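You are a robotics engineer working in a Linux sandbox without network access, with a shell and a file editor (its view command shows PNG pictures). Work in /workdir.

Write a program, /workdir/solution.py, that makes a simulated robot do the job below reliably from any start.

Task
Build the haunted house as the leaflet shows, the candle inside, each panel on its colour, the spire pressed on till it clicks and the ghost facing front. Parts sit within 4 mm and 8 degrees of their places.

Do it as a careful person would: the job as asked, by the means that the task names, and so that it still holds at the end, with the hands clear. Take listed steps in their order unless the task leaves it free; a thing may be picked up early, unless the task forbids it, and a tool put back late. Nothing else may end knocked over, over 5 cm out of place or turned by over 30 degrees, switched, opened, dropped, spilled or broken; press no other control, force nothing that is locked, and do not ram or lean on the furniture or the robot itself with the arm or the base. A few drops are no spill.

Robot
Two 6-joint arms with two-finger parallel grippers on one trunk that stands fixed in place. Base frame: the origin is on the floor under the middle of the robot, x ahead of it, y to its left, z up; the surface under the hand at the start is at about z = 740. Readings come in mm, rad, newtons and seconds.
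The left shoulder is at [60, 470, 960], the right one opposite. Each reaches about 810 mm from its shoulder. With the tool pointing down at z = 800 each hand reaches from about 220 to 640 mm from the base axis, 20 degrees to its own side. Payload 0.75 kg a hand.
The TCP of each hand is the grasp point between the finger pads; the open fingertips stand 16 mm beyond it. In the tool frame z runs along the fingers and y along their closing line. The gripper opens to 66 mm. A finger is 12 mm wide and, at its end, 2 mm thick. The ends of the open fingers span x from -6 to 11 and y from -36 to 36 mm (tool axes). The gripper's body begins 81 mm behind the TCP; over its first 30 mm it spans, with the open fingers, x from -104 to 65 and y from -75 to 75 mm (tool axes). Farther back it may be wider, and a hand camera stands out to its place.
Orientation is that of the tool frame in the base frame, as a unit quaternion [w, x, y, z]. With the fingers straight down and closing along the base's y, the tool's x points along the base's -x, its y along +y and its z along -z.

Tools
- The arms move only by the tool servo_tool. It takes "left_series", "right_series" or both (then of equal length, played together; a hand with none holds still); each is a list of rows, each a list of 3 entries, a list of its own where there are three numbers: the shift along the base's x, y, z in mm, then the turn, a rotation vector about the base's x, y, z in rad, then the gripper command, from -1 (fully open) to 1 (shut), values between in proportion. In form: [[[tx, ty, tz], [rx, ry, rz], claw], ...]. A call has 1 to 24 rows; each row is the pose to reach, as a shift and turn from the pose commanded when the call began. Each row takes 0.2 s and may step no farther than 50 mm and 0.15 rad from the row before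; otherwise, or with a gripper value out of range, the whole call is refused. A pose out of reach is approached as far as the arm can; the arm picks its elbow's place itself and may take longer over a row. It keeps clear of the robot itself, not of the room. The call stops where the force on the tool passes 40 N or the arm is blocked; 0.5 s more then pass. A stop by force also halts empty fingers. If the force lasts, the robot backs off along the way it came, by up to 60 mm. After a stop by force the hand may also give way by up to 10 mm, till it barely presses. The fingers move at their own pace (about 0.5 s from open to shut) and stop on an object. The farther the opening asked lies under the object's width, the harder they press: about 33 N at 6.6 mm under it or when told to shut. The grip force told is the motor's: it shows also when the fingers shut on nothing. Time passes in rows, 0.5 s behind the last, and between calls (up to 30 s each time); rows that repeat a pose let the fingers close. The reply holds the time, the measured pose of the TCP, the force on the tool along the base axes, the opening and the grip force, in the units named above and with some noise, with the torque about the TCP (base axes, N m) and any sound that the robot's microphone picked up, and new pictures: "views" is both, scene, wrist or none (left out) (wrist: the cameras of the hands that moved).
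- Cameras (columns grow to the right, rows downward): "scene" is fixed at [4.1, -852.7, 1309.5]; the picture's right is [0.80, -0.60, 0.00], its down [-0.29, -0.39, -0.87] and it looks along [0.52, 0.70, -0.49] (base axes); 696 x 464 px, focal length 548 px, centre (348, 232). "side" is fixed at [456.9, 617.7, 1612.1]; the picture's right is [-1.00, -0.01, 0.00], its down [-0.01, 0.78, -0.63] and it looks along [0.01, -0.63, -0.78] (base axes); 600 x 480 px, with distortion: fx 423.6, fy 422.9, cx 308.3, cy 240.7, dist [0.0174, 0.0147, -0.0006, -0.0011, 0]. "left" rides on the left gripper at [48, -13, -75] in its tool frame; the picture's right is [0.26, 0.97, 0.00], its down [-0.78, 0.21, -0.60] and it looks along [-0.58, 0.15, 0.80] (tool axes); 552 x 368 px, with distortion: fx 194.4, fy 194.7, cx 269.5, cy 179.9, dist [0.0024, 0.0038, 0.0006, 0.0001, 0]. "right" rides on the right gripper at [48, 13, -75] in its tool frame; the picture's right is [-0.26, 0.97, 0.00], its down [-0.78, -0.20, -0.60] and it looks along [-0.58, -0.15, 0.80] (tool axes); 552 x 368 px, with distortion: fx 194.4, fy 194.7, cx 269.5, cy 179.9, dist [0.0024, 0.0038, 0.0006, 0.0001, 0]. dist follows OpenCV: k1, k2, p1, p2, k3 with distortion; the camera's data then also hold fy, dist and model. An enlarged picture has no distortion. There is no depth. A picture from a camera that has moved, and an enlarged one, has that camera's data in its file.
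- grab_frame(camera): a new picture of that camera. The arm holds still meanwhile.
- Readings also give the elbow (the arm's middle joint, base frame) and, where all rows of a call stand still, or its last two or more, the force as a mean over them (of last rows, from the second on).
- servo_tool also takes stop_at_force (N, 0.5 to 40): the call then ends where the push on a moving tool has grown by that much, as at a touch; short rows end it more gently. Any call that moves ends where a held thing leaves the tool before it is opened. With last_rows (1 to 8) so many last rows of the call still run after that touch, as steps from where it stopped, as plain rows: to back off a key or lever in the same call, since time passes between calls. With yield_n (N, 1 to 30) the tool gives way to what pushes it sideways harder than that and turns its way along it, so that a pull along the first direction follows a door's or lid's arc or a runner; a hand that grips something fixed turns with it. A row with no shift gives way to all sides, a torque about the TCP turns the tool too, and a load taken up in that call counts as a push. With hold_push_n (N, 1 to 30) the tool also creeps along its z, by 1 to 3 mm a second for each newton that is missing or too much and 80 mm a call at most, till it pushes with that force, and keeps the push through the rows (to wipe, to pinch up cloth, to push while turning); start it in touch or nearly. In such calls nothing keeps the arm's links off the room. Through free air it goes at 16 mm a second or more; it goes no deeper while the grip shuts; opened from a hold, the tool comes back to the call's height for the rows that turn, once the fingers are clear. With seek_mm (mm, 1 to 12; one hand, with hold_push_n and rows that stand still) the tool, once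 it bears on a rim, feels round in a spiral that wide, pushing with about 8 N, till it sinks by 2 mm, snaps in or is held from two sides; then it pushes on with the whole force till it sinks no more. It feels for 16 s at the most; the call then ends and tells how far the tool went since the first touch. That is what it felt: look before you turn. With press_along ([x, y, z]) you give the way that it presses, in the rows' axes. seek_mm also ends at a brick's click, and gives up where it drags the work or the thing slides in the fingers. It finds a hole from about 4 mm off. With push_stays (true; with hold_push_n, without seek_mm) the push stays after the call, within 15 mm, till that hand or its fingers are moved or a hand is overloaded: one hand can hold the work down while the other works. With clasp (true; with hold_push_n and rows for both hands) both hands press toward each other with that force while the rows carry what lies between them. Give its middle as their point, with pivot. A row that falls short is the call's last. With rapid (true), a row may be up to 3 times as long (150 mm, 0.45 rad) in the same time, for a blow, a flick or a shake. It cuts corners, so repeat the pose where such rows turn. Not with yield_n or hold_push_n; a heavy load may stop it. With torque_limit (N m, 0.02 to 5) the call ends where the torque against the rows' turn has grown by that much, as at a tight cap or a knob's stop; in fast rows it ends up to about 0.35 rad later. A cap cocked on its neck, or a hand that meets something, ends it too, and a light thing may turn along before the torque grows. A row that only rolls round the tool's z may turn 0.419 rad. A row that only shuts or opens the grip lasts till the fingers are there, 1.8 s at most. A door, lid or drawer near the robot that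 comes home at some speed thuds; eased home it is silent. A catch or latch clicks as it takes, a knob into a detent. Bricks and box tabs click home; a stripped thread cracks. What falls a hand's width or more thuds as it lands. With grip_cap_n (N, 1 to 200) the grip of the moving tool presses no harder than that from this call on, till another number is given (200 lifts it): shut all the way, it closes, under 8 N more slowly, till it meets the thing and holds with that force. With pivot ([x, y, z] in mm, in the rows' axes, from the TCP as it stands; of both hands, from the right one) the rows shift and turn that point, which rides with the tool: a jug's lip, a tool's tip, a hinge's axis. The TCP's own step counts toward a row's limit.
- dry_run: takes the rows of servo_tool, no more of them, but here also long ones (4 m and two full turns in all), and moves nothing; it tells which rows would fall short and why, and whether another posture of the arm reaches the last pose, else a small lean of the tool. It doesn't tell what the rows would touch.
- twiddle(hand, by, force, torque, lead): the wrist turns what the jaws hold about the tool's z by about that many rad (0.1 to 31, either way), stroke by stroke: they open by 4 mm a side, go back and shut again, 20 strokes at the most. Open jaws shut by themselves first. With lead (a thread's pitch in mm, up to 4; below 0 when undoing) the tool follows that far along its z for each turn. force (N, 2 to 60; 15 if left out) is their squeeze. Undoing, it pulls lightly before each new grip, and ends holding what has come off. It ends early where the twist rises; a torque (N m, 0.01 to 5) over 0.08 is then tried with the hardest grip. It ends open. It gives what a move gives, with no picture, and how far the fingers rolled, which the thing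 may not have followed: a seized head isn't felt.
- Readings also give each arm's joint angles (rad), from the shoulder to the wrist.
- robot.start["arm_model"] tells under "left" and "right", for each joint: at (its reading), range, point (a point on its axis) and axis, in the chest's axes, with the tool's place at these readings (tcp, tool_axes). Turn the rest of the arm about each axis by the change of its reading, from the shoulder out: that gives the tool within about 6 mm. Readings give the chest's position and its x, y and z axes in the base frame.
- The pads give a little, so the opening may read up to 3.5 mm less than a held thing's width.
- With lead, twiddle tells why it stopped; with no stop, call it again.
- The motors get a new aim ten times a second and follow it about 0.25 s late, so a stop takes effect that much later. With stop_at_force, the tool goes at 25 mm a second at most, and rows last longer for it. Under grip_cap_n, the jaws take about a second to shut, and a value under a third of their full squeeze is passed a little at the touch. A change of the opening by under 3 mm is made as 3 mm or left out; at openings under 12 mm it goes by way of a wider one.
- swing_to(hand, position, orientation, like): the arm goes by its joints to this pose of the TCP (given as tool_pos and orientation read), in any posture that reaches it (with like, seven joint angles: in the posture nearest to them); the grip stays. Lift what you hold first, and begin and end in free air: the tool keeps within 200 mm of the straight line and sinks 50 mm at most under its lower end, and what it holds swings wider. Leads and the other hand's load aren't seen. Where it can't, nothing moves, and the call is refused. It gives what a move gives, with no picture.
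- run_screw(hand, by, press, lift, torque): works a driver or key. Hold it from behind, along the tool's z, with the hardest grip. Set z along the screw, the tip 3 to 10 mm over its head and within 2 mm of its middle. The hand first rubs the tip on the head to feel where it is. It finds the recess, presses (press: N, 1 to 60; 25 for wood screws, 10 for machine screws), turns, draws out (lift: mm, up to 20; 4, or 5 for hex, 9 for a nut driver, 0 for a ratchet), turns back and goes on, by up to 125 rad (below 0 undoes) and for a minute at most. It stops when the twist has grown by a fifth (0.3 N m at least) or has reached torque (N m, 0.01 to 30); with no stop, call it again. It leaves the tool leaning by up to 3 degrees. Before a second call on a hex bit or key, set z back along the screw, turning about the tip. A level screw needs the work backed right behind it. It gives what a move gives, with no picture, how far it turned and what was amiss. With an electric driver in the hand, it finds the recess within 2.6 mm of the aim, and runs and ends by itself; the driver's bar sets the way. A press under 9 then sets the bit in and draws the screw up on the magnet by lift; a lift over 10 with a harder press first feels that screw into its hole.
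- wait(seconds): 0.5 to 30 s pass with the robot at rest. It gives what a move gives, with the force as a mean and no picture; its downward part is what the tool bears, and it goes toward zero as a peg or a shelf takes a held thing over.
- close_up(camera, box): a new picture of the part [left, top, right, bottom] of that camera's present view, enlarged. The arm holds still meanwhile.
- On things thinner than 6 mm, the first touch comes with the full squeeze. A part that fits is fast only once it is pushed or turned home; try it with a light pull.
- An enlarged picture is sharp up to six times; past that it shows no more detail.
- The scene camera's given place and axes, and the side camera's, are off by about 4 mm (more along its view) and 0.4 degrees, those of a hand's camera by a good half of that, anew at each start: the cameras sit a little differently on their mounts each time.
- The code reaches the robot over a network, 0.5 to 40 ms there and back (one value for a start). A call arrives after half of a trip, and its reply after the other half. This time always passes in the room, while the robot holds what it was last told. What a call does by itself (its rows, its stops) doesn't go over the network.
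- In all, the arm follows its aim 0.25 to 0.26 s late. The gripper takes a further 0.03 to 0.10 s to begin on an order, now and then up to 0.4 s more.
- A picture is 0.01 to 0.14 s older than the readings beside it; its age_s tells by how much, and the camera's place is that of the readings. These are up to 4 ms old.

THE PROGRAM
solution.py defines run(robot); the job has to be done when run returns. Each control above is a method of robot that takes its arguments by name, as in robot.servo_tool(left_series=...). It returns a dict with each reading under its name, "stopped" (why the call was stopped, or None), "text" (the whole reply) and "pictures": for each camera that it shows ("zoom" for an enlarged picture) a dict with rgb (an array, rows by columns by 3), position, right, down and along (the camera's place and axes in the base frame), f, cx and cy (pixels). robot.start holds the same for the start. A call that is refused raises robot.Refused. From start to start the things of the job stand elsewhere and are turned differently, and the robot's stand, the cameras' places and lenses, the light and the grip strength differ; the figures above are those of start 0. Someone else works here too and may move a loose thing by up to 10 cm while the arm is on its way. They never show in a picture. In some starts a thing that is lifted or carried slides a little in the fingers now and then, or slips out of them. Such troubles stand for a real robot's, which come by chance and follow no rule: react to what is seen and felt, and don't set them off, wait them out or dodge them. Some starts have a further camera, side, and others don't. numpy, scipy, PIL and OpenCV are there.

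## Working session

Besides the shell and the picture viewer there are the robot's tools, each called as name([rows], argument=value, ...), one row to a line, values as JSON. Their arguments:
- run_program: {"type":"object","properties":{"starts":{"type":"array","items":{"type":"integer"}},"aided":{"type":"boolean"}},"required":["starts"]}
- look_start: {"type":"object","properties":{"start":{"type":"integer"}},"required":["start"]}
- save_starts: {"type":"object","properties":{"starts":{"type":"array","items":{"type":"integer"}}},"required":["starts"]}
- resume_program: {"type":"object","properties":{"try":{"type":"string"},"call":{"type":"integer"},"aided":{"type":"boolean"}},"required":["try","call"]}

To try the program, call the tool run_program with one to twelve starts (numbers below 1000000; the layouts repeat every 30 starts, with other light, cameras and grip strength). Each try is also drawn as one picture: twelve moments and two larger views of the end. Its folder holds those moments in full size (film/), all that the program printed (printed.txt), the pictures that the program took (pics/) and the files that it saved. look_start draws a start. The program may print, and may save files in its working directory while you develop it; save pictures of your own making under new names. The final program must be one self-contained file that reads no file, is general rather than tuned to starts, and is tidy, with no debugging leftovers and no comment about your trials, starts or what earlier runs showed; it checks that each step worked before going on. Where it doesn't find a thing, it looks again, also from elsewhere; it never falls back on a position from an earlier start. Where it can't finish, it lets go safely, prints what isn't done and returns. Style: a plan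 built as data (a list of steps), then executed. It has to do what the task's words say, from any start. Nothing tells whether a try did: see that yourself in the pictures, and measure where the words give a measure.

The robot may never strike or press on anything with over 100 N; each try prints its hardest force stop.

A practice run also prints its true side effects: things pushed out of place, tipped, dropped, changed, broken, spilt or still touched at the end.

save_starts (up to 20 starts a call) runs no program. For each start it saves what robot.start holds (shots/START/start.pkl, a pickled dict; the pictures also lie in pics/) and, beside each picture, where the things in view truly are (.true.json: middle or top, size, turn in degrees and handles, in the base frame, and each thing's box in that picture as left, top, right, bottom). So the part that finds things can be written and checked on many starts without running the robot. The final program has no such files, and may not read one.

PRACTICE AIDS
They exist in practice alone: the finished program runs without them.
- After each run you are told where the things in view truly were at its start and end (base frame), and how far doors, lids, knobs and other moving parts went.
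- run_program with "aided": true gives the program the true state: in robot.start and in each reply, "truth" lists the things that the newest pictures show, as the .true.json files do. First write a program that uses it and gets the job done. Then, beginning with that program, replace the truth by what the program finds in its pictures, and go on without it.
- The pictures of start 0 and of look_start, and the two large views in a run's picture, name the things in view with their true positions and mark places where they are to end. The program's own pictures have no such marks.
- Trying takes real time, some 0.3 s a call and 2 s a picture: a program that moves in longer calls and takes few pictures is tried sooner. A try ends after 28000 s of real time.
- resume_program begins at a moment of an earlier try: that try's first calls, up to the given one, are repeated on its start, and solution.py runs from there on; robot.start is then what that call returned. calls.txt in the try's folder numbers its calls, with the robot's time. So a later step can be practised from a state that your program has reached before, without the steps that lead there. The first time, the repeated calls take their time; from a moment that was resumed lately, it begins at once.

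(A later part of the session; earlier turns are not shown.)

```bash
cd /workdir && cat src/f_move.py
```

```text
# ---------------------------------------------------------------- getting about

LEVERS = np.array([560.0, 560.0, 460.0, 330.0, 330.0, 330.0])
MARGIN = 22.0
STEPS = np.array([step for step in itertools.product((-1, 0, 1), repeat=3) if any(step)])


def joint_line(start, goal, step):
    count = int(norm((goal - start) * LEVERS) / step) + 1
    return list(np.linspace(start, goal, count + 1)[1:])


def lift(q):
    """A change of the joints that raises the hand."""
    return np.array([0, -1, 0.35, 0, 0.4 * np.cos(q[3]), 0])


@functools.lru_cache(None)
def views():
    """Ways to look at a point: each line of sight, and the tool's axes for a dozen ways to hold the camera on it."""
    angles = np.array(list(itertools.product(range(0, 360, 15), (10, 22, 35, 48, 62, 76)))) * DEG
    sights = np.array([tool_axes(heading, np.pi / 2 - slope) for heading, slope in angles])
    holds = np.array([rot_z(roll) @ rot_y(pitch) @ rot_x(aside)
                      for roll in (-0.7, 0, 0.7) for pitch, aside in ((0.08, 0), (0.26, 0), (0.17, -0.45), (0.17, 0.45))])
    return sights[:, :, 2], sights[:, None] @ holds


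class Mover:
    """Takes the arms through free air, and finds places to look from."""

    def __init__(self, scene):
        self.scene = scene
        self.random = np.random.default_rng(2)

    def laden(self, arm, q):
        """The arm's posed models, with what it holds."""
        body = arm.body(q)
        return body + [(body[0][0] @ arm.held.local, arm.held.model)] if arm.held else body

    def space_for(self, arm, more=()):
        other = self.scene.other(arm)
        return self.scene.space(more=self.laden(other, other.q) + list(more))

    def escape(self, arm, start, space):
        """Readings that lead from a posture out into free air, never nearer to anything than at first; or None."""
        T, first = arm.pose_at(start), space.clearance(self.laden(arm, start), MARGIN + 4)
        queue, seen = [(0, (0, 0, 0), first, [start])], {(0, 0, 0)}
        while queue and len(seen) < 900:
            _, cell, room, path = heapq.heappop(queue)
            if room >= MARGIN + 4:
                return path
            for step in set(map(tuple, cell + STEPS)) - seen:
                seen.add(step)
                shift = 10.0 * np.array(step)
                q = arm.chain.within(arm.posture(pose(shift) @ T))
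                room = space.clearance(self.laden(arm, q), MARGIN + 4)
                if room > min(first - 1.5, 12) and norm((q - path[-1]) * LEVERS) < 150:
                    heapq.heappush(queue, (0.12 * norm(shift) + 0.06 * shift @ (T[:3, 2] - UP) - room, step, room, path + [q]))
        return None

    def cross(self, arm, start, goal, space):
        """Corners of a way between two postures in free air, or None; a tree grows from each until they meet."""
        def advance(a, b):
            for q in joint_line(a, b, 20):
                if space.clearance(self.laden(arm, q), MARGIN) < MARGIN:
                    break
                a = q
            return a

        def grow(tree, target):
            branch = min(tree, key=lambda branch: norm((branch[-1] - target) * LEVERS))
            tree.append(branch + [advance(branch[-1], target)])
            return tree[-1]

        trees = [[start]], [[goal]]
        for k in range(300):
            size = min(0.012 * k, 0.4) * self.random.random()
            near = start + (goal - start) * self.random.choice([0, 1, self.random.random()])
            target = near + size * (self.random.uniform(0, 3) * lift(near) + self.random.normal(size=6) * (k > 8))
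            one = grow(trees[k % 2], arm.chain.within(target) if k else start)
            two = grow(trees[1 - k % 2], one[-1])
            if np.allclose(one[-1], two[-1]):
                rest = two + one[-2::-1] if k % 2 else one + two[-2::-1]
                corners = [rest.pop(0)]
                while rest:
                    far = next((n for n in range(len(rest) - 1, 0, -1) if np.allclose(advance(corners[-1], rest[n]), rest[n])), 0)
                    corners, rest = corners + [rest[far]], rest[far + 1:]
                return corners
        return None

    def way(self, arm, goal):
        """Readings that lead to the goal without touching anything, closer together near obstacles; or None."""
        space = self.space_for(arm)
        back = space.clearance(self.laden(arm, goal), 1) >= 1 and self.escape(arm, goal, space)
        out = back and self.escape(arm, arm.q, space)
        corners = out and self.cross(arm, out[-1], back[-1], space)
        if not corners:
            return None
        path = [q for a, b in zip(corners, corners[1:]) for q in joint_line(a, b, 21)]
        path = [q for k, q in enumerate(path, 1 - len(path)) if k % 2 == 0 or space.clearance(self.laden(arm, q), 30) < 30]
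        return out[1:] + path + back[-2::-1]

    def go(self, arm, goal):
        """Goes to these readings; False if there is no free way."""
        for _ in range(3):
            path = self.way(arm, goal)
            if path is None:
                return False
            if arm.follow(path):
                if not arm.in_step:
                    arm.get_in_step()
                return True
        raise Trouble(f'the {arm.side} arm was stopped on its way')

    def travel(self, arm, goal, alone=False):
        """Goes to these readings; the other arm makes way if it has to and may."""
        if not self.go(arm, goal):
            if alone:
                raise Trouble(f'the {arm.side} arm finds no free way')
            self.park(self.scene.other(arm))
            self.travel(arm, goal, alone=True)

    def park(self, arm):
        home = pose((330, arm.flank * 430, 1080), tool_axes(0, 0.15))
        self.travel(arm, arm.posture(home), alone=True)

    def make_way(self, arm, postures):
        """Parks the other arm if it is near this arm's coming postures."""
        other = self.scene.other(arm)
        space = Space(self.laden(other, other.q))
        if any(space.clearance(arm.body(q), 60) < 60 for q in postures):
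            self.park(other)

    def vantage(self, arm, points, distance, slope=40, bias=None, unlike=(), obstacles=(), through=()):
        """Readings from which the hand's camera sees these points well, or None.

        It prefers to look down by the slope (degrees), along lines with a low bias, from postures unlike the given
        ones. It keeps clear of further obstacles, and the things named in through do not count as hiding the points.
        """
        sights, axes = views()
        reaches = distance * np.array([0.7, 1.0, 1.35, 1.8])
        eyes = points.mean(0) - sights[:, None] * reaches[:, None]
        poses = np.tile(np.eye(4), (*eyes.shape[:2], axes.shape[1], 1, 1))
        poses[..., :3, :3] = axes[:, None]
        poses[..., :3, 3] = eyes[:, :, None] - (axes @ arm.eye[:3, 3])[:, None]
        q = arm.chain.angles(poses)
        cost = 0.6 * arm.strain(poses) + 1.5 * np.abs(np.log(reaches / distance))[:, None]
        cost += ((np.arcsin(-sights[:, 2]) / DEG - slope) / 30)[:, None, None] ** 2
        cost += np.linalg.norm((q - arm.q) * LEVERS, axis=-1) / 2500
        if bias:
            cost += bias(sights)[:, None, None]
        for posture in unlike:
            cost += 3 * np.exp(-((q - posture) ** 2 @ [6, 6, 3, 1, 1.5, 1]))
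        space = self.space_for(arm, obstacles)
        open_ = np.isfinite(cost)
        cost[open_] += np.where(space.leeway(poses[open_], hand_model(round(arm.opening))) > 35, 0, np.inf)
        cameras = poses[open_] @ arm.eye
        seen = (points - cameras[:, None, :3, 3]) @ cameras[:, :3, :3]
        u, v = (seen[..., :2] / np.maximum(seen[..., 2:], 1)).transpose(2, 0, 1)
        cost[open_] += 4 * ((np.abs(u) > 1.3) | (v < -0.85) | (v > -0.2)).mean(1)
        scenery = [entry for entry in self.scene.scenery(arm, through) if entry[0] is not arm]
        scenery += [(None, T, model) for T, model in obstacles]
        traced = set()
        for _ in range(400):
            best = np.unravel_index(cost.argmin(), cost.shape)
            if not np.isfinite(cost[best]):
                return None
            if best[:2] in traced:
                posture = arm.posture(poses[best])
                if space.clearance(self.laden(arm, posture), 35) >= 35:
                    return posture
                cost[best] = np.inf
            else:
                traced.add(best[:2])
                rays = points - eyes[best[:2]]
                cost[best[:2]] += 6 * (cast(eyes[best[:2]], unit(rays), scenery)[0] < np.linalg.norm(rays, axis=1) - 4).mean()
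        return None

    def watch(self, arm, points, distance, **wishes):
        """Goes to a vantage; False if there is none to be reached."""
        posture = self.vantage(arm, points, distance, **wishes)
        return posture is not None and self.go(arm, posture)
```

```bash
cd /workdir && cat src/g_find.py
```

```text
# ---------------------------------------------------------------- finding

def light_and_tint(colours):
    light = colours.mean(-1)
    return light, colours - light[..., None]


class Template:
    """How some parts, taken as one body, look from all round: spots on them with their colours, and a halo."""

    INNER, HALO = 90, 36
    WAYS = np.array([tool_axes(2.39996 * k, np.arccos(1 - (k + 0.5) / 60)) for k in range(120)])

    def __init__(self, parts):
        self.parts, self.model = parts, parts[0][1]
        corners = np.concatenate([apply(T, model.corners) for T, model in parts])
        self.middle = (corners.min(0) + corners.max(0)) / 2
        self.radius = np.linalg.norm(corners - self.middle, axis=1).max()
        solids = [solid for _, model in parts for solid in model.solids]
        self.colours, numbers = np.unique([solid.colour for solid in solids], axis=0, return_inverse=True)
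        self.numbers = dict(zip(map(id, solids), numbers.ravel()))

    @functools.lru_cache(None)
    def seen_along(self, way):
        axes, random = self.WAYS[way], np.random.default_rng(0)
        rim = 6 + 0.1 * self.radius
        ticks, pitch = np.linspace(-1, 1, 48, retstep=True)
        plane = np.stack(np.meshgrid(ticks, ticks), -1).reshape(-1, 2) @ axes[:, :2].T * (self.radius + 1.5 * rim)
        eye, aloft = -500 * axes[:, 2], pose(5000 * UP - self.middle)
        rays = unit(plane - eye)
        depth, solids, _, _ = cast(eye + 5000 * UP, rays, [(None, aloft @ T, model) for T, model in self.parts])
        hits = np.flatnonzero(solids)
        numbers = np.array([self.numbers[solid] for solid in solids[hits]])
        chosen = np.resize(np.argsort(random.exponential(size=len(hits)) * np.sqrt(np.bincount(numbers)[numbers])), self.INNER)
        away = cv2.distanceTransform((solids == 0).reshape(48, 48).astype(np.uint8), cv2.DIST_L2, 3).ravel()
        halo = np.argsort(np.abs(away * pitch * (self.radius + 1.5 * rim) - rim) + 3 * random.random(len(away)))[:self.HALO]
        return self.middle + np.r_[eye + (rays * depth[:, None])[hits[chosen]], plane[halo]], numbers[chosen]

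    def spots(self, views):
        """For each view of the body its spots, then its halo, and the numbers of the spots' colours."""
        sights = np.einsum('ni,nij->nj', views[:, :3, :3] @ self.middle + views[:, :3, 3], views[:, :3, :3])
        ways, which = np.unique((sights @ self.WAYS[:, :, 2].T).argmax(1), return_inverse=True)
        return [np.array(column)[which] for column in zip(*map(self.seen_along, ways))]


class Palette:
    """A picture's colours, balanced on the table, for searching things in it."""

    def __init__(self, picture, camera, scenery):
        self.picture, self.camera, self.maps = picture, camera, {}
        width, height = picture.size
        grid = np.stack(np.meshgrid(np.arange(1.5, width + 2, 4), np.arange(1.5, height + 2, 4)), -1)
        rays = picture.rays(grid.reshape(-1, 2)) @ camera[:3, :3].T
        depth, solids, _, _ = cast(camera[:3, 3], rays, scenery)
        spots = camera[:3, 3] + rays * depth[:, None]
        self.depth = cv2.erode(np.where(solids, depth, 1e4).reshape(grid.shape[:2]), np.ones((2, 2)))
        colours = cv2.GaussianBlur(picture.log, (0, 0), 0.8) - log_colour(TABLE).astype(np.float32)
        bare = (solids == 0) & (spots[:, 0] > 260) & (spots[:, 0] < 640) & (np.abs(spots[:, 1]) < 560)
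        light, tint = light_and_tint(sample(cv2.blur(colours, (3, 3)), grid).reshape(-1, 3)[thinned(bare, 900)])
        if len(light) > 100:
            likely = (light > np.percentile(light, 85) - 0.35) * np.exp(-(tint ** 2).sum(1) / 0.15 ** 2)
            kin = (np.linalg.norm(tint[:, None] - tint, axis=-1) < 0.02) * likely
            table = kin[kin.sum(1).argmax()] > 0
            picture.arm.balance = np.median(light[table]) + np.median(tint[table], axis=0)
        light, self.tint = light_and_tint(colours - picture.arm.balance.astype(np.float32))
        off_tint = (self.tint ** 2).sum(-1)
        table = np.exp(-0.5 * (off_tint / 0.025 ** 2 + (light / 0.3) ** 2))
        self.light = light - cv2.GaussianBlur(light * table, (0, 0), 22) / (cv2.GaussianBlur(table, (0, 0), 22) + 0.005)
        self.no_table = 1 - np.exp(-0.5 * (off_tint / 0.04 ** 2 + (self.light / np.where(self.light > 0, 0.11, 0.4)) ** 2))

    def likeness(self, colour):
        """For each pixel, from 0 to 1, how well it shows this colour."""
        if tuple(colour) not in self.maps:
            light, tint = light_and_tint(colour - log_colour(TABLE))
            off_tint = ((self.tint - tint) ** 2).sum(-1) / (0.045 + 0.25 * norm(tint)) ** 2
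            off_light = ((self.light - light) / np.where(self.light > light, 0.3, 0.55)) ** 2
            self.maps[tuple(colour)] = (np.exp(-0.5 * (off_tint + off_light)) * self.no_table).astype(np.float32)
        return self.maps[tuple(colour)]

    def lookup(self, seen):
        """The rows and columns of points in the camera's frame, and how far behind them the known things lie."""
        pixels = np.rint(self.picture.pixels(seen.astype(np.float32)))
        inside = self.picture.holds(pixels, 0)
        columns, rows = np.moveaxis((pixels * inside[..., None]).astype(int), -1, 0)
        return rows, columns, inside * self.depth[rows // 4, columns // 4] - np.linalg.norm(seen, axis=-1)

    def scores(self, template, poses):
        """How well the template's colours show at each pose, and end at its outline."""
        views = inverse(self.camera) @ poses
        points, numbers = template.spots(views)
        rows, columns, behind = self.lookup(points @ views[:, :3, :3].transpose(0, 2, 1) + views[:, None, :3, 3])
        maps, n = np.array([self.likeness(colour) for colour in template.colours]), template.INNER
        inner = ((behind[:, :n] > -8) * (maps[numbers, rows[:, :n], columns[:, :n]] - 0.15)).mean(1)
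        halo, bare, at = behind[:, n:] > -40, behind[:, n:] > 3000, (rows[:, n:], columns[:, n:])
        outer = ((halo * np.maximum(maps.max(0)[at], 0.6 * bare * self.no_table[at])).sum(1) + 1) / (halo.sum(1) + 2)
        return inner - outer * min(1.0, 45 / template.radius)

    def sightings(self, template, level=TABLE_Z, near=None, most=3):
        """The likeliest poses of a thing that rests at this level, anywhere or near a point, with their scores."""
        model = template.model
        step, random = max(5.0, model.radius / 9), np.random.default_rng(3)
        places = np.stack(np.meshgrid(np.arange(*TABLE_X, step), np.arange(*TABLE_Y, step), [level]), -1).reshape(-1, 3)
        if near is not None:
            places = places[np.linalg.norm(places[:, :2] - near[:2], axis=1) < 170]
        likeness = cv2.GaussianBlur(np.max([self.likeness(colour) for colour in template.colours], axis=0), (0, 0), 3)
        trials = []
        for lean, rest in zip(model.leans, model.rests):
            rows, columns, behind = self.lookup(apply(inverse(self.camera), places + apply(rest, model.middle)))
            chosen = places[thinned((behind > -8) * likeness[rows, columns] > 0.12, 1500)]
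            turns = 1 if lean else model.turns
            for yaw in np.arange(0, 360 / turns, 18) if turns else [0]:
                trials.append(flat_poses(chosen, np.full(len(chosen), yaw * DEG)) @ rest)
        trials = np.concatenate(trials)
        if not len(trials):
            return []
        scores = np.concatenate([self.scores(template, trials[k:k + 2000]) for k in range(0, len(trials), 2000)])
        found = []
        while len(found) < 2 * most and scores.max() > -0.15:
            T = trials[scores.argmax()]
            apart = np.linalg.norm(trials[:, :3, 3] - T[:3, 3], axis=1) / model.radius
            scores[apart + np.linalg.norm(trials[:, :3, :3] - T[:3, :3], axis=(1, 2)) / 2 < 0.9] = -1
            for size in (0.7, 0.4, 0.2, 0.1):
                noise = random.normal(size=(80, 3)) * size * (np.arange(80) > 0)[:, None]
                middle = apply(T, model.middle)
                nearby = flat_poses(middle + noise * [step, step, 0], noise[:, 2] * 15 * DEG) @ pose(-middle) @ T
                rated = self.scores(template, nearby)
                T = nearby[rated.argmax()]
            found.append((rated.max(), T))
        found.sort(key=lambda entry: -entry[0])
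        return [(score, T) for k, (score, T) in enumerate(found)
                if not any(norm((T - other)[:3, 3]) < 0.4 * model.radius and np.allclose(T[:3, :3], other[:3, :3], atol=0.4)
                           for _, other in found[:k])][:most]


def patch(middle, length, width):
    return np.array([(middle[0] + i * length, middle[1] + j * width, BOARD_Z) for i in (-1, 0, 1) for j in (-1, 0, 1)])


def landmarks(thing, T=None):
    """Some points of a thing, for judging how well it shows."""
    model = thing.model
    points = model.cloud[thinned(model.cloud[:, 2] >= min(0, model.high[2]) - 0.5, 24)]
    return apply(thing.pose if T is None else T, points)


def around(points, margin):
    return (points + margin * np.r_[np.eye(3), -np.eye(3)][:, None]).reshape(-1, 3)


def support(thing):
    """The thing on the table that this one rides on, or else itself."""
    return support(thing.holder) if isinstance(thing.holder, Thing) else thing


def away_from(seen):
    """A bias against lines of sight that have been used."""
    return lambda sights: sum((4 * np.exp(2 * (sights @ sight - 1)) for sight in seen), np.zeros(len(sights)))


NUDGED = spread(0.8, 0.05, 0.02, 0.4)


class Finder:
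    """Calibrates the arms on the base, and finds things and finds them again."""

    OVERVIEWS = [(400, 370), (560, 360), (380, 130), (580, 140), (470, 520), (320, 400)]

    def __init__(self, scene, mover):
        self.scene, self.mover = scene, mover
        self.overviews, self.postures = [], {arm: [] for arm in scene.arms}

    def survey(self):
        scene = self.scene
        for arm in scene.arms:
            arm.get_in_step()
        for arm in scene.arms:
            self.mover.park(scene.other(arm))
            self.calibrate(arm)
            for x, y in self.OVERVIEWS[:3]:
                self.overview(arm, (x, y * arm.flank))
        for thing in scene.things.values():
            if not thing.found and thing.holder is None:
                self.search(thing)
        corners = np.concatenate([apply(thing.pose, thing.model.corners) for thing in scene.present()])
        scene.floor, scene.front, scene.back = TABLE_Z, corners[:, 0].min(), corners[:, 0].max() + 10
        self.overviews = []

    def calibrate(self, arm):
        """Looks at the base from six unlike postures, which tells how the joints truly stand."""
        base, seen = self.scene.things['base'], 0
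        for distance, slope in [(480, 60), (330, 45), (330, 65), (380, 35), (300, 50), (330, 50)] * 2:
            points = landmarks(base) if base.found else patch((460, 0), 150, 150)
            if seen < 6 and self.look_from_elsewhere(arm, points, distance, slope=slope, through=[base]):
                picture = self.scene.picture(arm, points + 0.3 * (points - points.mean(0)) if seen else None)
                seen += base.found and self.scene.measure(picture, base) or self.identify(picture, base)
        if seen < 4:
            raise Trouble(f'the {arm.side} camera does not find the base')

    def look_from_elsewhere(self, arm, points, distance, **wishes):
        there = self.mover.watch(arm, points, distance, unlike=self.postures[arm][-8:], **wishes)
        self.postures[arm].append(arm.q)
        return there

    def overview(self, arm, middle):
        if self.look_from_elsewhere(arm, patch(middle, 150, 220), 470, slope=60, through=self.scene.present()):
            picture = self.scene.picture(arm, patch(middle, 190, 270))
            hands = [entry for entry in self.scene.scenery(arm) if entry[0] in self.scene.arms]
            self.overviews.append((picture, picture.pose, hands))

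    def viewer(self, point):
        """The empty hand that is best placed to look at a point."""
        return max(self.scene.arms, key=lambda arm: arm.flank * point[1] - 1000 * bool(arm.held))

    def sightings(self, palette, thing, near=None, most=3):
        """Where a thing may be by its colours: its scores, holders and poses."""
        scene, family = self.scene, self.scene.family(thing)
        template, space = Template(scene.parts(thing)), Space([(t.pose, t.model) for t in scene.present(family)], 0)
        found = [(score, None, T) for score, T in palette.sightings(template, near=near, most=most + 2)
                 if space.clearance([(T, thing.model)], 0) > -7]
        rack = scene.things['post rack']
        if thing.name == 'ghost' and rack.found:
            T = rack.pose @ pose(SPARE_HOLE)
            found.append((palette.scores(template, T[None])[0] + 0.3, rack, T))
        return sorted((entry for entry in found if entry[0] > -0.05), key=lambda entry: -entry[0])[:most]

    def identify(self, picture, thing, near=None):
        """Finds a thing in a picture by its colours and then by its outline; True if it is there."""
        scene = self.scene
        palette = Palette(picture, picture.pose, scene.scenery(picture.arm, scene.family(thing)))
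        before, fits = (thing.holder, thing.local, thing.placed), []
        for score, holder, T in self.sightings(palette, thing, near):
            local = T if holder is None else inverse(holder.pose) @ T
            thing.put(holder, local, spread(6, 0.5, 1, 7))
            fit = scene.fit(picture, thing, laden=True)
            if fit.sound and fit.share > 0.6 and fit.surprise < 30:
                fits.append((fit.share + 0.5 * score, holder, local, fit))
        if not fits:
            thing.put(*before[:2], spread(2, 0.5, 1, 2))
            thing.placed = before[2]
            return False
        _, holder, local, fit = max(fits, key=lambda entry: entry[0])
        thing.put(holder, local, IN_RACK * 2 if holder else spread(60, 0.3, 0.2 + 2 * (local[2, 2] < 0.99), 30))
        scene.take(picture, thing, fit)
        self.measure(picture, thing)
        return True

    def confirm(self, arm, thing):
        """Whether a thing that was just found also shows along another line of sight; if not, it is forgotten."""
        seen = [self.sight(arm, thing)]
        for slope in (40, 55):
            if self.mover.watch(arm, landmarks(thing), 180 + thing.model.radius, slope=slope, bias=away_from(seen)):
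                if self.track(self.scene.picture(arm, around(landmarks(thing), 45)), thing, NUDGED, (1, 4)):
                    return True
                seen.append(self.sight(arm, thing))
        thing.placed = len(seen) == 1
        return thing.placed

    def sight(self, arm, thing):
        return unit(apply(thing.pose, thing.model.middle) - (arm.pose @ arm.eye)[:3, 3])

    def search(self, thing, near=None):
        """Follows up the likeliest sightings in the overviews with a close look, and takes more of them when they run out."""
        scene, tried, hints, read = self.scene, [], [], 0
        thing.placed = False
        flanks = (1, -1) if near is None or near[1] > 0 else (-1, 1)
        places = [(x, y * flank) for x, y in self.OVERVIEWS[3:] + self.OVERVIEWS[:3] for flank in flanks]
        places = places if near is None else [near] * 3 + sorted(places, key=lambda place: norm(near[:2] - place))[:6]
        while True:
            for picture, camera, hands in self.overviews[read:]:
                known = [(other, other.pose, other.model) for other in scene.present()]
                hints += self.sightings(Palette(picture, camera, hands + known), thing)
            read = len(self.overviews)
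            hints = [hint for hint in hints if sum(norm(hint[2][:3, 3] - spot) < 45 for spot in tried) < 1 + (hint[0] > 0.3)]
            if hints and len(tried) < 4 + read:
                T = max(hints, key=lambda hint: hint[0])[2]
                tried.append(T[:3, 3])
                arm, points = self.viewer(T[:3, 3]), landmarks(thing, T)
                if self.look_from_elsewhere(arm, points, 200 + thing.model.radius, slope=45):
                    if self.identify(scene.picture(arm, around(points, 45)), thing, T[:3, 3]) and self.confirm(arm, thing):
                        return True
            elif places:
                place = places.pop(0)
                self.overview(self.viewer(place), place)
            else:
                return False

    def find_again(self, thing):
        """Looks for a thing, and first for what it rides on, where it was last and then farther round."""
        if support(thing) is not thing and not self.find_again(support(thing)):
            return False
        place = apply(thing.pose, thing.model.middle)
        arm = self.viewer(place)
        self.mover.park(self.scene.other(arm))
        for slope in (50, 35) if thing.placed else ():
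            if self.look_from_elsewhere(arm, landmarks(thing), 220 + thing.model.radius, slope=slope):
                picture = self.scene.picture(arm, around(landmarks(thing), 100))
                if self.track(picture, thing, NUDGED if thing.holder is None else IN_RACK) or self.identify(picture, thing, place):
                    break
        else:
            self.overviews = []
            if not self.search(thing, place if place[2] > 0.5 * TABLE_Z else None):
                return False
        thing.missed = False
        return True

    def track(self, picture, thing, doubt, scales=(1, 4, 10)):
        """Measures a thing that may have shifted by about this much, or by a good deal more."""
        for scale in scales if doubt.any() else (1,):
            cover = self.scene.belief.cover.copy()
            thing.loosen(scale * doubt)
            if self.measure(picture, thing, strict=scale > 1):
                return True
            self.scene.belief.cover = cover
        return False

    def measure(self, picture, thing, strict=False):
        """Measures a thing, and looks for the ghost's face while that is not known."""
        if not self.scene.measure(picture, thing, strict):
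            return False
        if thing.name == 'ghost' and not thing.model.turns:
            self.find_face(picture, thing)
        return True

    def find_face(self, picture, ghost):
        """Tries the ghost's turns for one at which dark eyes and mouth show with white above and below."""
        yaws = np.arange(0, 360, 3) * DEG
        poses = ghost.pose @ flat_poses(np.zeros((len(yaws), 3)), yaws)
        spots = np.array([[apply(T, FACE + height * UP) for height in (0, -5, 5)] for T in poses])
        rays = spots - picture.pose[:3, 3]
        depth = cast(picture.pose[:3, 3], unit(rays).reshape(-1, 3), self.scene.scenery(picture.arm, [ghost]))[0]
        pixels = picture.pixels(apply(inverse(picture.pose), spots))
        shown = ((depth.reshape(rays.shape[:-1]) > np.linalg.norm(rays, axis=-1)) & picture.holds(pixels)).all(1)
        shown &= np.einsum('nij,kj,nki->nk', poses[:, :3, :3], unit(FACE * [1, 1, 0]), unit(rays[:, 0])) < -0.35
        light = sample(cv2.GaussianBlur(picture.log, (0, 0), 1.2), pixels).mean(-1)
        dark = np.clip(light[:, 1:].min(1) - light[:, 0], 0, 1.5)
        best = (shown * (dark - 0.35)).sum(1).argmax()
        if (dark[best][shown[best]] > 0.45).sum() >= max(2, shown[best].sum()):
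            ghost.model = ghost_model(True)
            ghost.put(ghost.holder, ghost.local @ flat_pose(0, 0, 0, yaws[best]), spread(1, 0.5, 1, 1))
            self.scene.belief.loosen(ghost.span, np.diag(spread(0, 0, 0, 4) ** 2))
            self.scene.measure(picture, ghost)
```

```bash
cd /workdir && cat src/h_route.py
```

```text
# ---------------------------------------------------------------- routes

STANDOFF, GAPE, LIFT, HOVER = 40.0, 14.0, 30.0, 22.0
BACKED = pose((0, 0, -STANDOFF))
ALOFT = pose((500, 0, 1500))
LAWN_SPOTS = [(105, 80), (105, 25), (55, -58), (0, -72), (-105, -35), (-108, 85)]
MEETINGS = np.array([pose(spot, rot_z(yaw * DEG) @ rot_y(pitch * DEG) @ rot_x(roll * DEG))
                     for spot in [(290, 0, 1000), (290, 0, 1060), (350, 0, 1110), (330, 110, 1060), (330, -110, 1060)]
                     for yaw in range(0, 360, 20) for pitch in range(-60, 61, 20) for roll in (-35, 0, 35)])


@dataclass
class Hold:
    """One arm's share in carrying a thing: its grasp, and the thing's poses where it takes it and lets go."""
    arm: Arm
    grasp: Grasp
    start: np.ndarray
    end: np.ndarray


def open_hand(grasp):
    return hand_model(round(grasp.width + GAPE))


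@functools.lru_cache(None)
def fitting_grasps(model):
    """The grasps at which the open hand keeps clear of the thing itself."""
    space = Space([(ALOFT, model)])
    return [grasp for grasp in model.grasps if space.clearance([(ALOFT @ grasp.pose, open_hand(grasp))], 3) > 2.5]


def crowding(room):
    return ((12 - room) / 6) ** 2 if room > 2.5 else np.inf


@functools.lru_cache(None)
def beside(model, first):
    """What it costs a second hand to hold a thing beside the first, by the thing's turn between them and its grasp."""
    space = Space([(ALOFT @ first.pose, open_hand(first))])

    def cost(tool, grasp):
        if tool[:3, 2] @ first.pose[:3, 2] > 0.8 or norm(apply(tool, PAD) - apply(first.pose, PAD)) < 20:
            return np.inf
        return crowding(space.clearance([(ALOFT @ tool, open_hand(grasp))], 16) - 4)

    return np.array([[cost(turn @ grasp.pose, grasp) for grasp in fitting_grasps(model)] for turn in model.alike(np.eye(4))])


def effort(arm, stages):
    """The worst strain among tool poses that follow one another; inf where the wrist would flip between them."""
    q = arm.postures(stages)
    return np.where(np.abs(q - q[0]).max((0, -1)) < 1.2, arm.chain.strain(q).max(0), np.inf)


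def towing(handle, move):
    """The hand's move that tows a host by this handle through the given one."""
    return move if handle.model.turns else pose((move @ handle.pose - handle.pose)[:3, 3])


class Station:
    """Alike poses of a thing at one place, and what it costs to hold it there, by arm, pose and grasp."""

    def __init__(self, arms, grasps, poses, rise, space):
        self.arms, self.grasps, self.poses, self.space = arms, grasps, poses, space
        tools = poses[:, None] @ np.array([grasp.pose for grasp in grasps])
        self.stages = np.array([tools, raised(tools, rise), tools @ BACKED])
        self.strain = np.array([effort(arm, self.stages) for arm in arms])

    def crowding(self, k, n, arm=None):
        room, grasp = 12.0, self.grasps[n]
        for T in self.stages[:, k, n]:
            if room > 2.5:
                room = self.space.clearance([(T, open_hand(grasp))] + ([arm.forearm_at(T)] if arm else []), room)
        return crowding(room)

    def cheapest(self):
        """For each arm and grasp the least cost, and the number of the pose that gives it."""
        costs, numbers = np.full(self.strain.shape[::2], np.inf), np.zeros(self.strain.shape[::2], int)
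        for a, n in np.ndindex(costs.shape):
            for k in np.argsort(self.strain[a, :, n]):
                if self.strain[a, k, n] < costs[a, n]:
                    cost = self.strain[a, k, n] + self.crowding(k, n, self.arms[a])
                    if cost < costs[a, n]:
                        costs[a, n], numbers[a, n] = cost, k
        return costs, numbers

    def best(self, further, limit):
        """The cheapest way (arm, pose, grasp) to hold it here, given further costs for each arm and grasp."""
        costs, way = self.strain + further[:, None], None
        for a, k, n in zip(*np.unravel_index(np.argsort(costs, axis=None)[:80], costs.shape)):
            if costs[a, k, n] < limit:
                cost = costs[a, k, n] + self.crowding(k, n, self.arms[a])
                if cost < limit:
                    limit, way = cost, (a, k, n)
        return (limit, way) if way else (np.inf, None)

    def after(self, moves):
        """Roughly the least cost for each arm and grasp, had the place and all round it made each of these moves."""
        costs = np.full((len(moves), *self.strain.shape[::2]), np.inf)
        for n in range(len(self.grasps)):
            crowd = np.array([self.crowding(k, n) for k in range(len(self.poses))])
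            roomy = np.isfinite(crowd)
            if roomy.any():
                stages = moves[:, None] @ self.stages[:, None, roomy, n]
                costs[..., n] = np.array([effort(arm, stages) + crowd[roomy] for arm in self.arms]).min(-1).T
        return costs


class Router:
    """Chooses arms and grasps that take a thing to its place: directly, by setting it down or by the other hand."""

    def __init__(self, scene):
        self.scene = scene

    def free_spots(self, thing):
        """Poses in which a thing could stand on the lawn or on the table."""
        scene, base, foot = self.scene, self.scene.things['base'], -thing.model.low[2]
        lawn = [base.pose @ pose((x, y, foot)) for x, y in LAWN_SPOTS]
        table = [pose((x, y, TABLE_Z + foot)) for x in np.arange(scene.front + 25, 600, 60) for y in range(-300, 301, 60)]
        found = []
        for spots, but, room in ((lawn, [base, thing], 10), (table, [thing], 30)):
            space = Space([(other.pose, other.model) for other in scene.present(but)], 0)
            found += [T for T in spots if space.clearance([(T, thing.model)], room) >= room]
        return [T @ flat_pose(0, 0, 0, yaw * DEG) for T in found for yaw in range(0, 360, 40 if thing.model.turns else 360)]

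    def route(self, thing, seats, shunned=(), direct=False, towards=None):
        """The holds that take a thing to one of these poses, best one towards a point, and their cost.

        It shuns holds that have been tried.
        """
        arms, model = self.scene.arms, thing.model
        space, grasps = self.scene.space(but=[thing]), list(fitting_grasps(model))
        if thing.holder in arms:
            grasps.append(Grasp(inverse(thing.local), thing.holder.opening + 2, 0))
            starts, taking = [thing.pose], np.full((2, len(grasps)), np.inf)
            taking[arms.index(thing.holder), -1], first = 0, np.zeros(taking.shape, int)
        else:
            starts = model.alike(thing.pose)
            taking, first = Station(arms, grasps, starts, LIFT, space).cheapest()
            for hold in shunned:
                taking[arms.index(hold.arm)] += [2 * (grasp is hold.grasp) for grasp in grasps]
        ends = np.concatenate([model.alike(seat) for seat in seats])
        target = Station(arms, grasps, ends, model.entry + HOVER, space)
        if towards is not None:
            target.strain += np.linalg.norm(ends[:, None, :3, 3] - towards, axis=-1) / 60
        giving, last = target.cheapest()
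        own = np.array([grasp.cost for grasp in grasps])
        a, n = np.unravel_index((taking + giving + own).argmin(), taking.shape)
        cost = (taking + giving + own)[a, n]
        holds = [Hold(arms[a], grasps[n], starts[first[a, n]], ends[last[a, n]])]
        taking, giving = taking + own + model.bother, giving + own
        if cost > taking.min() + giving.min() and not direct:
            relay = (self.via_stand if model.stands else self.via_air)(thing, grasps, taking, giving, cost, space)
            if relay:
                cost, (a, left, m), (b, taken, n) = relay
                holds = [Hold(arms[a], grasps[m], starts[first[a, m]], left), Hold(arms[b], grasps[n], taken, ends[last[b, n]])]
        return holds, cost

    def via_stand(self, thing, grasps, taking, giving, limit, space):
        """The cheapest way to set a thing down and to take it anew: its cost, and twice an arm, a pose and a grasp."""
        relay, stations = None, [Station(self.scene.arms, grasps, thing.model.alike(T), LIFT, space) for T in self.free_spots(thing)]
        least = np.array([[(station.strain + further[:, None]).min() for further in (taking, giving)] for station in stations])
        for k in np.argsort(least.sum(1)) if stations else ():
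            if least[k].sum() >= limit:
                break
            station = stations[k]
            cost, one = station.best(taking, limit - least[k, 1] - 0.2)
            more, two = station.best(giving, limit - cost) if one else (0, None)
            if two:
                limit = cost + more
                relay = (limit, *((a, station.poses[j], n) for a, j, n in (one, two)))
        return relay

    def via_air(self, thing, grasps, taking, giving, limit, space):
        """The same for passing it from one hand to the other."""
        arms, model, relay = self.scene.arms, thing.model, None
        sharing, places = np.array([beside(model, grasp) for grasp in grasps]), MEETINGS @ pose(-model.middle)
        costs = taking[:, :, None, None] + sharing + giving[::-1, None, None, :sharing.shape[2]]
        for a, m, j, n in zip(*np.unravel_index(np.argsort(costs, axis=None)[:24], costs.shape)):
            cost, turn = costs[a, m, j, n], model.alike(np.eye(4))[j]
            if cost + 0.3 >= limit:
                break
            holds = (arms[a], grasps[m].pose), (arms[1 - a], turn @ grasps[n].pose)
            strain = sum(effort(arm, np.array([places @ tool, places @ tool @ BACKED @ BACKED])) for arm, tool in holds)
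            for k in np.argsort(strain)[:30]:
                if cost + strain[k] < limit:
                    one, two = ([(places[k] @ tool, hand_model(30)), arm.forearm_at(places[k] @ tool)] for arm, tool in holds)
                    if min(space.clearance(one + two + [(places[k], model)], 30), Space(one).clearance(two[1:], 30),
                           Space(two).clearance(one[1:], 30)) >= 30:
                        limit = cost + strain[k]
                        relay = (limit, (a, places[k], m), (1 - a, places[k] @ turn, n))
        return relay

    def prospects(self, jobs, host, moves):
        """Roughly what the jobs (a part, its seat on the base) would cost after each of these moves of a host."""
        scene, base = self.scene, self.scene.things['base']
        built, gone, total = [(thing.pose, thing.model) for thing in scene.family(base)], scene.family(base), 0
        for thing, seat in jobs:
            model, grasps, still = thing.model, fitting_grasps(thing.model), np.eye(4)[None]
            gone.append(thing)
            if host is base or thing.holder is host:
                source = Station(scene.arms, grasps, model.alike(thing.pose), LIFT, scene.space(but=gone))
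                target = Station(scene.arms, grasps, model.alike(base.pose @ seat), model.entry + HOVER, Space(built))
                taking = np.minimum(source.after(still if host is base else moves) + [grasp.cost for grasp in grasps], 20)
                giving = np.minimum(target.after(moves if host is base else still), 20)
                relay = taking.min((1, 2)) + giving.min((1, 2))
                if not model.stands:
                    sharing = np.array([beside(model, grasp).min(0) for grasp in grasps])
                    relay = ((taking[..., None] + sharing).min(2) + giving[:, ::-1]).min((1, 2))
                total = total + np.minimum((taking + giving).min((1, 2)), relay + model.bother) ** 1.5
            built.append((base.pose @ seat, model))
        return total

    def best_tow(self, jobs, host, handle, home, leash, but=()):
        """The move of a host, towed by a part on it, that eases the jobs most, and by how much.

        It turns as it trails behind the part, and stays within a leash of its home.
        """
        scene, T = self.scene, host.pose
        board, grip = Model(host.model.solids[:1]), handle.pose[:3, 3]
        space = Space([(thing.pose, thing.model) for thing in scene.present(scene.family(host) + list(but))], 0, scene.back + 10)
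        room, lever = min(space.clearance([(T, board)], 9), 9) - 1, grip - apply(T, board.middle)
        ticks = np.linspace(-1.3 * leash, 1.3 * leash, 31)
        moves = [flat_pose(*(grip + (x, y, 0)), (lever[0] * y - lever[1] * x) / (board.radius ** 2 + norm(lever[:2]) ** 2)) @ pose(-grip)
                 for x in ticks for y in ticks]
        moves = np.array([np.eye(4)] + [
            move for move in moves if norm((move @ T - home)[:2, 3]) < leash and (move @ T)[0, 3] > scene.front + 80
            and all(space.clearance([(between(T, move @ T, share), board)], room) >= room for share in (1, 0.7, 0.35))])
        corners = (moves @ T @ np.c_[board.corners, np.ones(8)].T)[:, :3]
        overhang = np.maximum(scene.front - corners[:, 0].min(1), 0)
        costs = self.prospects(jobs, host, moves) + (overhang / 20) ** 2 + np.linalg.norm(corners - corners[0], axis=1).mean(1) / 25
        costs[0] -= 8
        return moves[costs.argmin()], costs[0] - costs.min()

    def tow_hold(self, host, handle, move):
        """The hold on a part that tows its host through a move, or through as much of it as can be done."""
        scene, grasps, family = self.scene, fitting_grasps(handle.model), self.scene.family(host)
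        for share in (1, 0.65, 0.35):
            part = between(host.pose, move @ host.pose, share) @ inverse(host.pose)
            ends = [Station(scene.arms, grasps, towing(handle, M) @ handle.model.alike(handle.pose), 0,
                            scene.space(family, [(M @ thing.pose, thing.model) for thing in family if thing is not handle]))
                    for M in (np.eye(4), part)]
            costs, best = ends[0].strain + ends[1].strain + [grasp.cost for grasp in grasps], (np.inf, None)
            for a, k, n in zip(*np.unravel_index(np.argsort(costs, axis=None), costs.shape)):
                if costs[a, k, n] < best[0]:
                    cost = costs[a, k, n] + sum(end.crowding(k, n, scene.arms[a]) for end in ends)
                    if cost < best[0]:
                        best = cost, Hold(scene.arms[a], grasps[n], ends[0].poses[k], ends[1].poses[k])
            if best[1]:
                return best[1], part
        raise Trouble(f'no hand can slide the {host.name}')

    def spots_to_wait(self, thing, seats, move, swept):
        """The free spots from which a thing is best taken to its seat later, when the base has made a move."""
        scene, base, model = self.scene, self.scene.things['base'], thing.model
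        earlier, grasps = list(seats)[:list(seats).index(thing)], fitting_grasps(model)
        house = [(move @ base.pose, base.model)] + [(move @ base.pose @ seats[part], part.model) for part in earlier]
        space, rated = scene.space([base, thing] + earlier, house), []
        giving = Station(scene.arms, grasps, model.alike(move @ base.pose @ seats[thing]), model.entry + HOVER, space).cheapest()[0]
        for T in self.free_spots(thing):
            on_lawn = T[2, 3] > BOARD_Z
            if on_lawn or swept.clearance([(T, model)], 20) >= 20:
                station = Station(scene.arms, grasps, model.alike(move @ T if on_lawn else T), LIFT, space)
                further = np.minimum(giving - giving.min() if np.isfinite(giving.min()) else 0 * giving, model.bother + 3)
                rated.append((station.best(further, 20)[0], T))
        return [T for _, T in sorted(rated, key=lambda entry: entry[0])[:10]]
```

```bash
cd /workdir && cat src/i_handle.py
```

```text
# ---------------------------------------------------------------- handling

GRIPPED = np.array([1.0, 0.7, 1.0, 1.5 * DEG, 2 * DEG, 1.5 * DEG])
SLID = np.array([1.0, 0.15, 1.0, 0.4 * DEG, 2 * DEG, 0.4 * DEG])
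SET_DOWN, WOBBLED = spread(1.5, 1.5, 1.5, 2), spread(0.8, 0.05, 0.3, 0.4)


def backed(T, distance):
    return T @ pose((0, 0, -distance))


def frame_of(holder):
    return np.eye(4) if holder is None else holder.pose


class Handler:
    """Picks things up, passes them on and puts them down, and watches how that goes."""

    def __init__(self, scene, mover, finder):
        self.scene, self.mover, self.finder = scene, mover, finder
        self.vantages = {thing: [] for thing in scene.things.values()}

    # looking

    def look_at(self, arm, thing, doubt):
        """Measures a thing and what it rides on; True if it is there."""
        picture = self.scene.picture(arm, around(landmarks(thing), 40))
        if support(thing) is not thing:
            self.finder.track(picture, support(thing), NUDGED, (1, 4))
        return self.finder.track(picture, thing, doubt)

    def expect(self, arm, thing, doubt):
        if not self.look_at(arm, thing, doubt):
            raise Lost(thing)

    def look_in_hand(self, arm, doubt=SLID):
        return self.finder.track(self.scene.picture(arm), arm.held, doubt)

    def post_observer(self, arm, points, stages):
        """Brings the other hand to where it sees these points from the side, clear of the arm's coming poses."""
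        other = self.scene.other(arm)
        coming = [limb for T in stages for limb in self.mover.laden(arm, arm.posture(T))]
        sight = unit((points.mean(0) - (stages[0] @ arm.eye)[:3, 3]) * [1, 1, 0])
        if not self.mover.watch(other, points, 230, slope=35, bias=lambda sights: 1.5 * (sights @ sight) ** 2,
                                obstacles=coming, unlike=self.vantages[arm.held]):
            self.mover.park(other)
        self.vantages[arm.held].append(other.q)

    # taking

    def reach(self, arm, thing, grasp):
        """Brings the open hand round a thing, looking at it on the way there."""
        def goal(distance):
            return backed(thing.pose @ grasp.pose, distance)

        in_air = thing.holder in self.scene.arms
        doubt = SLID if in_air else NUDGED if thing.holder is None else WOBBLED
        arm.fingers(grasp.width + GAPE)
        space = self.mover.space_for(arm)
        for distance in (110, 75, STANDOFF):
            q = arm.posture(goal(distance))
            if np.isfinite(arm.chain.strain(q)) and space.clearance(arm.body(q), 20) >= 20:
                break
        self.mover.travel(arm, q, alone=in_air)
        if distance > STANDOFF:
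            self.expect(arm, thing, doubt)
            arm.glide(goal(STANDOFF), 14)
        self.expect(arm, thing, doubt)
        for tolerance in (2.2, 2.8, 3.5):
            arm.glide(goal(22), 7)
            self.expect(arm, thing, doubt / 4)
            for distance in (10, 0):
                arm.glide(goal(distance), 5)
            L('reach miss', (inverse(arm.pose) @ goal(0))[:3, 3], gap(arm.pose, goal(0))[3:] / DEG)
            if norm(apply(goal(0), PAD) - apply(arm.pose, PAD)) < tolerance:
                return
            arm.glide(goal(STANDOFF), 10)
        raise Trouble(f'the fingers do not get round the {thing.name}')

    def grip(self, arm, thing, grasp):
        """Shuts the fingers, which centre the thing and square it to their pads."""
        off = to_twist(pose(-PAD) @ inverse(arm.pose) @ thing.pose @ grasp.pose @ pose(PAD)) * [1, 0, 1, 0, 1, 0]
        arm.fingers(0, 5)
        L('grip', arm.opening, off * [1, 1, 1, 57, 57, 57])
        if not max(grasp.width - 5.5, 1.5) < arm.opening < grasp.width + 1.5:
            raise Lost(thing)
        arm.held, arm.held_width = thing, arm.opening
        thing.put(arm, pose(PAD) @ from_twist(off) @ pose(-PAD) @ inverse(grasp.pose), GRIPPED)

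    def seize(self, thing, hold):
        """Gets a grip on a thing, or else draws the open hand back."""
        arm = hold.arm
        thing.count_as(hold.start)
        if thing.holder not in self.scene.arms:
            self.mover.make_way(arm, [arm.posture(backed(thing.pose @ hold.grasp.pose, d)) for d in (0, STANDOFF, 110)])
        try:
            self.reach(arm, thing, hold.grasp)
            self.grip(arm, thing, hold.grasp)
        except Trouble:
            if norm(arm.pose[:3, 3] - (thing.pose @ hold.grasp.pose)[:3, 3]) < STANDOFF - 10:
                self.withdraw(arm, hold.grasp.width + GAPE)
            raise

    def take(self, thing, hold):
        """Lifts a thing, or leaves it where it is if it sticks."""
        arm, thing.home = hold.arm, (thing.holder, thing.local)
        self.seize(thing, hold)
        start = arm.pose
        arm.glide(raised(start, LIFT), 5, free=False)
        L('lifted', gap(start, arm.pose)[:3], arm.force)
        if arm.pose[2, 3] < start[2, 3] + LIFT - 8:
            arm.glide(start, 5, free=False)
            thing.put(*thing.home, SET_DOWN)
            self.let_go(arm)
            raise Lost(thing)
        self.look_in_hand(arm)

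    def withdraw(self, arm, opening):
        arm.fingers(opening, 4)
        for distance in (STANDOFF, STANDOFF / 2):
            path = arm.line(backed(arm.pose, distance), 8)
            if path:
                arm.follow(path)
                break

    def let_go(self, arm):
        """Takes the load off the arm, opens the fingers and draws them back."""
        arm.held = None
        arm.follow([arm.q], free=False)
        self.withdraw(arm, arm.held_width + 2 + GAPE)

    def pass_on(self, thing, first, second):
        giver, taker = first.arm, second.arm
        meeting = giver.posture(first.end @ inverse(thing.local))
        self.mover.make_way(giver, [meeting])
        self.mover.travel(giver, meeting)
        self.look_in_hand(giver)
        self.seize(thing, Hold(taker, second.grasp, thing.pose @ inverse(first.end) @ second.start, second.end))
        self.let_go(giver)
        self.look_in_hand(taker, SLID / 4)

    # putting

    def look_at_seat(self, arm, marks, points):
        """Measures the held thing, and the things that mark its seat, with both cameras."""
        thing, seen = arm.held, set()
        for viewer in (self.scene.other(arm), arm):
            picture = self.scene.picture(viewer, None if viewer is arm else around(points, 45))
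            for target in marks + [thing]:
                doubt = SLID if target is thing else NUDGED if target is marks[0] else NUDGED / 3
                if self.finder.track(picture, target, doubt * (target not in seen), (1, 4, 10) if target is thing else (1, 4)):
                    seen.add(target)
        if marks and not seen.intersection(marks):
            raise Lost(marks[0])
        if thing not in seen:
            raise Trouble(f'the {thing.name} does not show in the hand')

    def lower(self, arm, host, spot, entry):
        """Puts the held thing down on a spot, given in the host's frame; it enters there by some depth."""
        thing = arm.held
        foot = np.array([0, 0, thing.model.low[2]])

        def seat():
            return frame_of(host) @ spot

        def goal(height):
            return raised(seat(), height) @ inverse(thing.local)

        marks = [part for part in self.scene.family(host) if part is host
                 or Space([(part.pose, part.model)], 0).clearance([(seat(), thing.model)], 2) < 2] if host else []
        points = np.r_[landmarks(thing, raised(seat(), entry + 5)),
                       apply(seat(), foot + entry * UP) + 14 * np.r_[np.eye(3)[:2], -np.eye(3)[:2]]]
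        self.post_observer(arm, points, [goal(entry + 5), goal(entry + HOVER + 20), goal(0), backed(goal(0), STANDOFF)])
        self.mover.travel(arm, arm.posture(goal(entry + HOVER)))
        self.look_at_seat(arm, marks, points)
        for tolerance in np.linspace(1.1, 1.9, 5) + 2 * (entry == 0):
            for height in (16, 10, 6, 3):
                arm.glide(goal(entry + height), 3.5)
                if height == 10:
                    self.look_at_seat(arm, marks, points)
                miss = apply(seat(), foot) - apply(thing.pose, foot)
                L('miss', height, miss + entry * UP, gap(thing.pose, seat())[3:] / DEG)
            if norm(miss[:2]) < tolerance and self.descend(arm, goal, entry):
                return
            arm.glide(goal(entry + HOVER), 6, free=False)
        raise Trouble(f'the {thing.name} does not go in')

    def descend(self, arm, goal, entry):
        """Goes down in stages while the thing follows; True if it got all the way."""
        for height in [*np.arange(entry - 10, 6, -16), 0]:
            arm.glide(goal(height), 3.5, free=False)
            for push in (3, 6, 10):
                L('   at', height, 'left', gap(goal(height), arm.pose)[:3], arm.force)
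                if arm.pose[2, 3] - goal(height)[2, 3] < (3.5 if height else 0.2 * push + arm.held.model.snap):
                    break
                arm.glide(goal(height - 1), 3.5, free=False, push=-push * UP)
            if arm.pose[2, 3] - goal(height)[2, 3] > (5 if height else 4 + arm.held.model.snap):
                return False
        return True

    def press(self, arm):
        """Presses the held thing down until it clicks."""
        for push in range(12, 31, 3):
            if not arm.clicked:
                arm.follow([arm.q], free=False, push=-push * UP, rest=3)
                L('press', push, arm.pose[:3, 3], arm.force, arm.clicked)
        return arm.clicked

    def press_again(self, thing, hold):
        host, spot, hold.arm.clicked = thing.holder, thing.local, False
        self.seize(thing, hold)
        thing.fast = self.press(hold.arm)
        self.leave(hold.arm, host, spot)

    def put(self, arm, host, spot, entry):
        thing, arm.clicked = arm.held, False
        self.lower(arm, host, spot, entry)
        thing.fast = bool(entry and thing.model.snap) and self.press(arm)
        self.leave(arm, host, spot)

    def leave(self, arm, host, spot):
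        """Lets go of the held thing, and sees whether it stays on its spot."""
        thing = arm.held
        thing.put(host, spot, SET_DOWN)
        self.let_go(arm)
        if not any([self.look_at(viewer, thing, 0 * SET_DOWN) for viewer in (self.scene.other(arm), arm)]):
            raise Lost(thing)

    def lay_down(self, arm):
        """Lets go of the held thing just above a free part of the table."""
        thing, space = arm.held, self.mover.space_for(arm)
        others = Space([(other.pose, other.model) for other in self.scene.present([thing])], 0)
        for x, y, tilt in itertools.product(range(int(self.scene.front) + 60, 560, 40), range(150, 560, 40), (0, 0.6)):
            tool = pose((x, arm.flank * y, 0), tool_axes(0, tilt))
            tool = raised(tool, TABLE_Z + 3 - apply(tool @ thing.local, thing.model.corners)[:, 2].min())
            q = arm.posture(tool)
            if (np.isfinite(arm.chain.strain(q)) and others.clearance([(tool @ thing.local, thing.model)], 40) >= 40
                    and space.clearance(arm.body(q), 5) >= 5 and self.mover.go(arm, q)):
                thing.hand_to(None, SET_DOWN)
                thing.missed = True
                return self.let_go(arm)
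        raise Trouble(f'there is no room to put the {thing.name} down')

    def tow(self, host, handle, hold, move):
        """Slides a host by a part that sits in it."""
        arm, seat = hold.arm, handle.local
        self.mover.park(self.scene.other(arm))
        self.seize(handle, hold)
        start, shift = handle.pose, (move @ handle.pose - handle.pose)[:3, 3]
        try:
            arm.glide(towing(handle, move) @ arm.pose, 6, free=False, push=6 * unit(shift) - 2 * UP, rest=3)
        finally:
            done = (handle.pose - start)[:3, 3] * [1, 1, 0]
            turn = yaw_of(move) * norm(done) / norm(shift)
            host.put(None, flat_pose(*(start[:3, 3] + done), turn) @ pose(-start[:3, 3]) @ host.pose, spread(4, 0.3, 0.2, 4))
            handle.put(host, seat, SET_DOWN / 2)
            L('towed', shift, done, turn / DEG, arm.force)
            self.let_go(arm)
```

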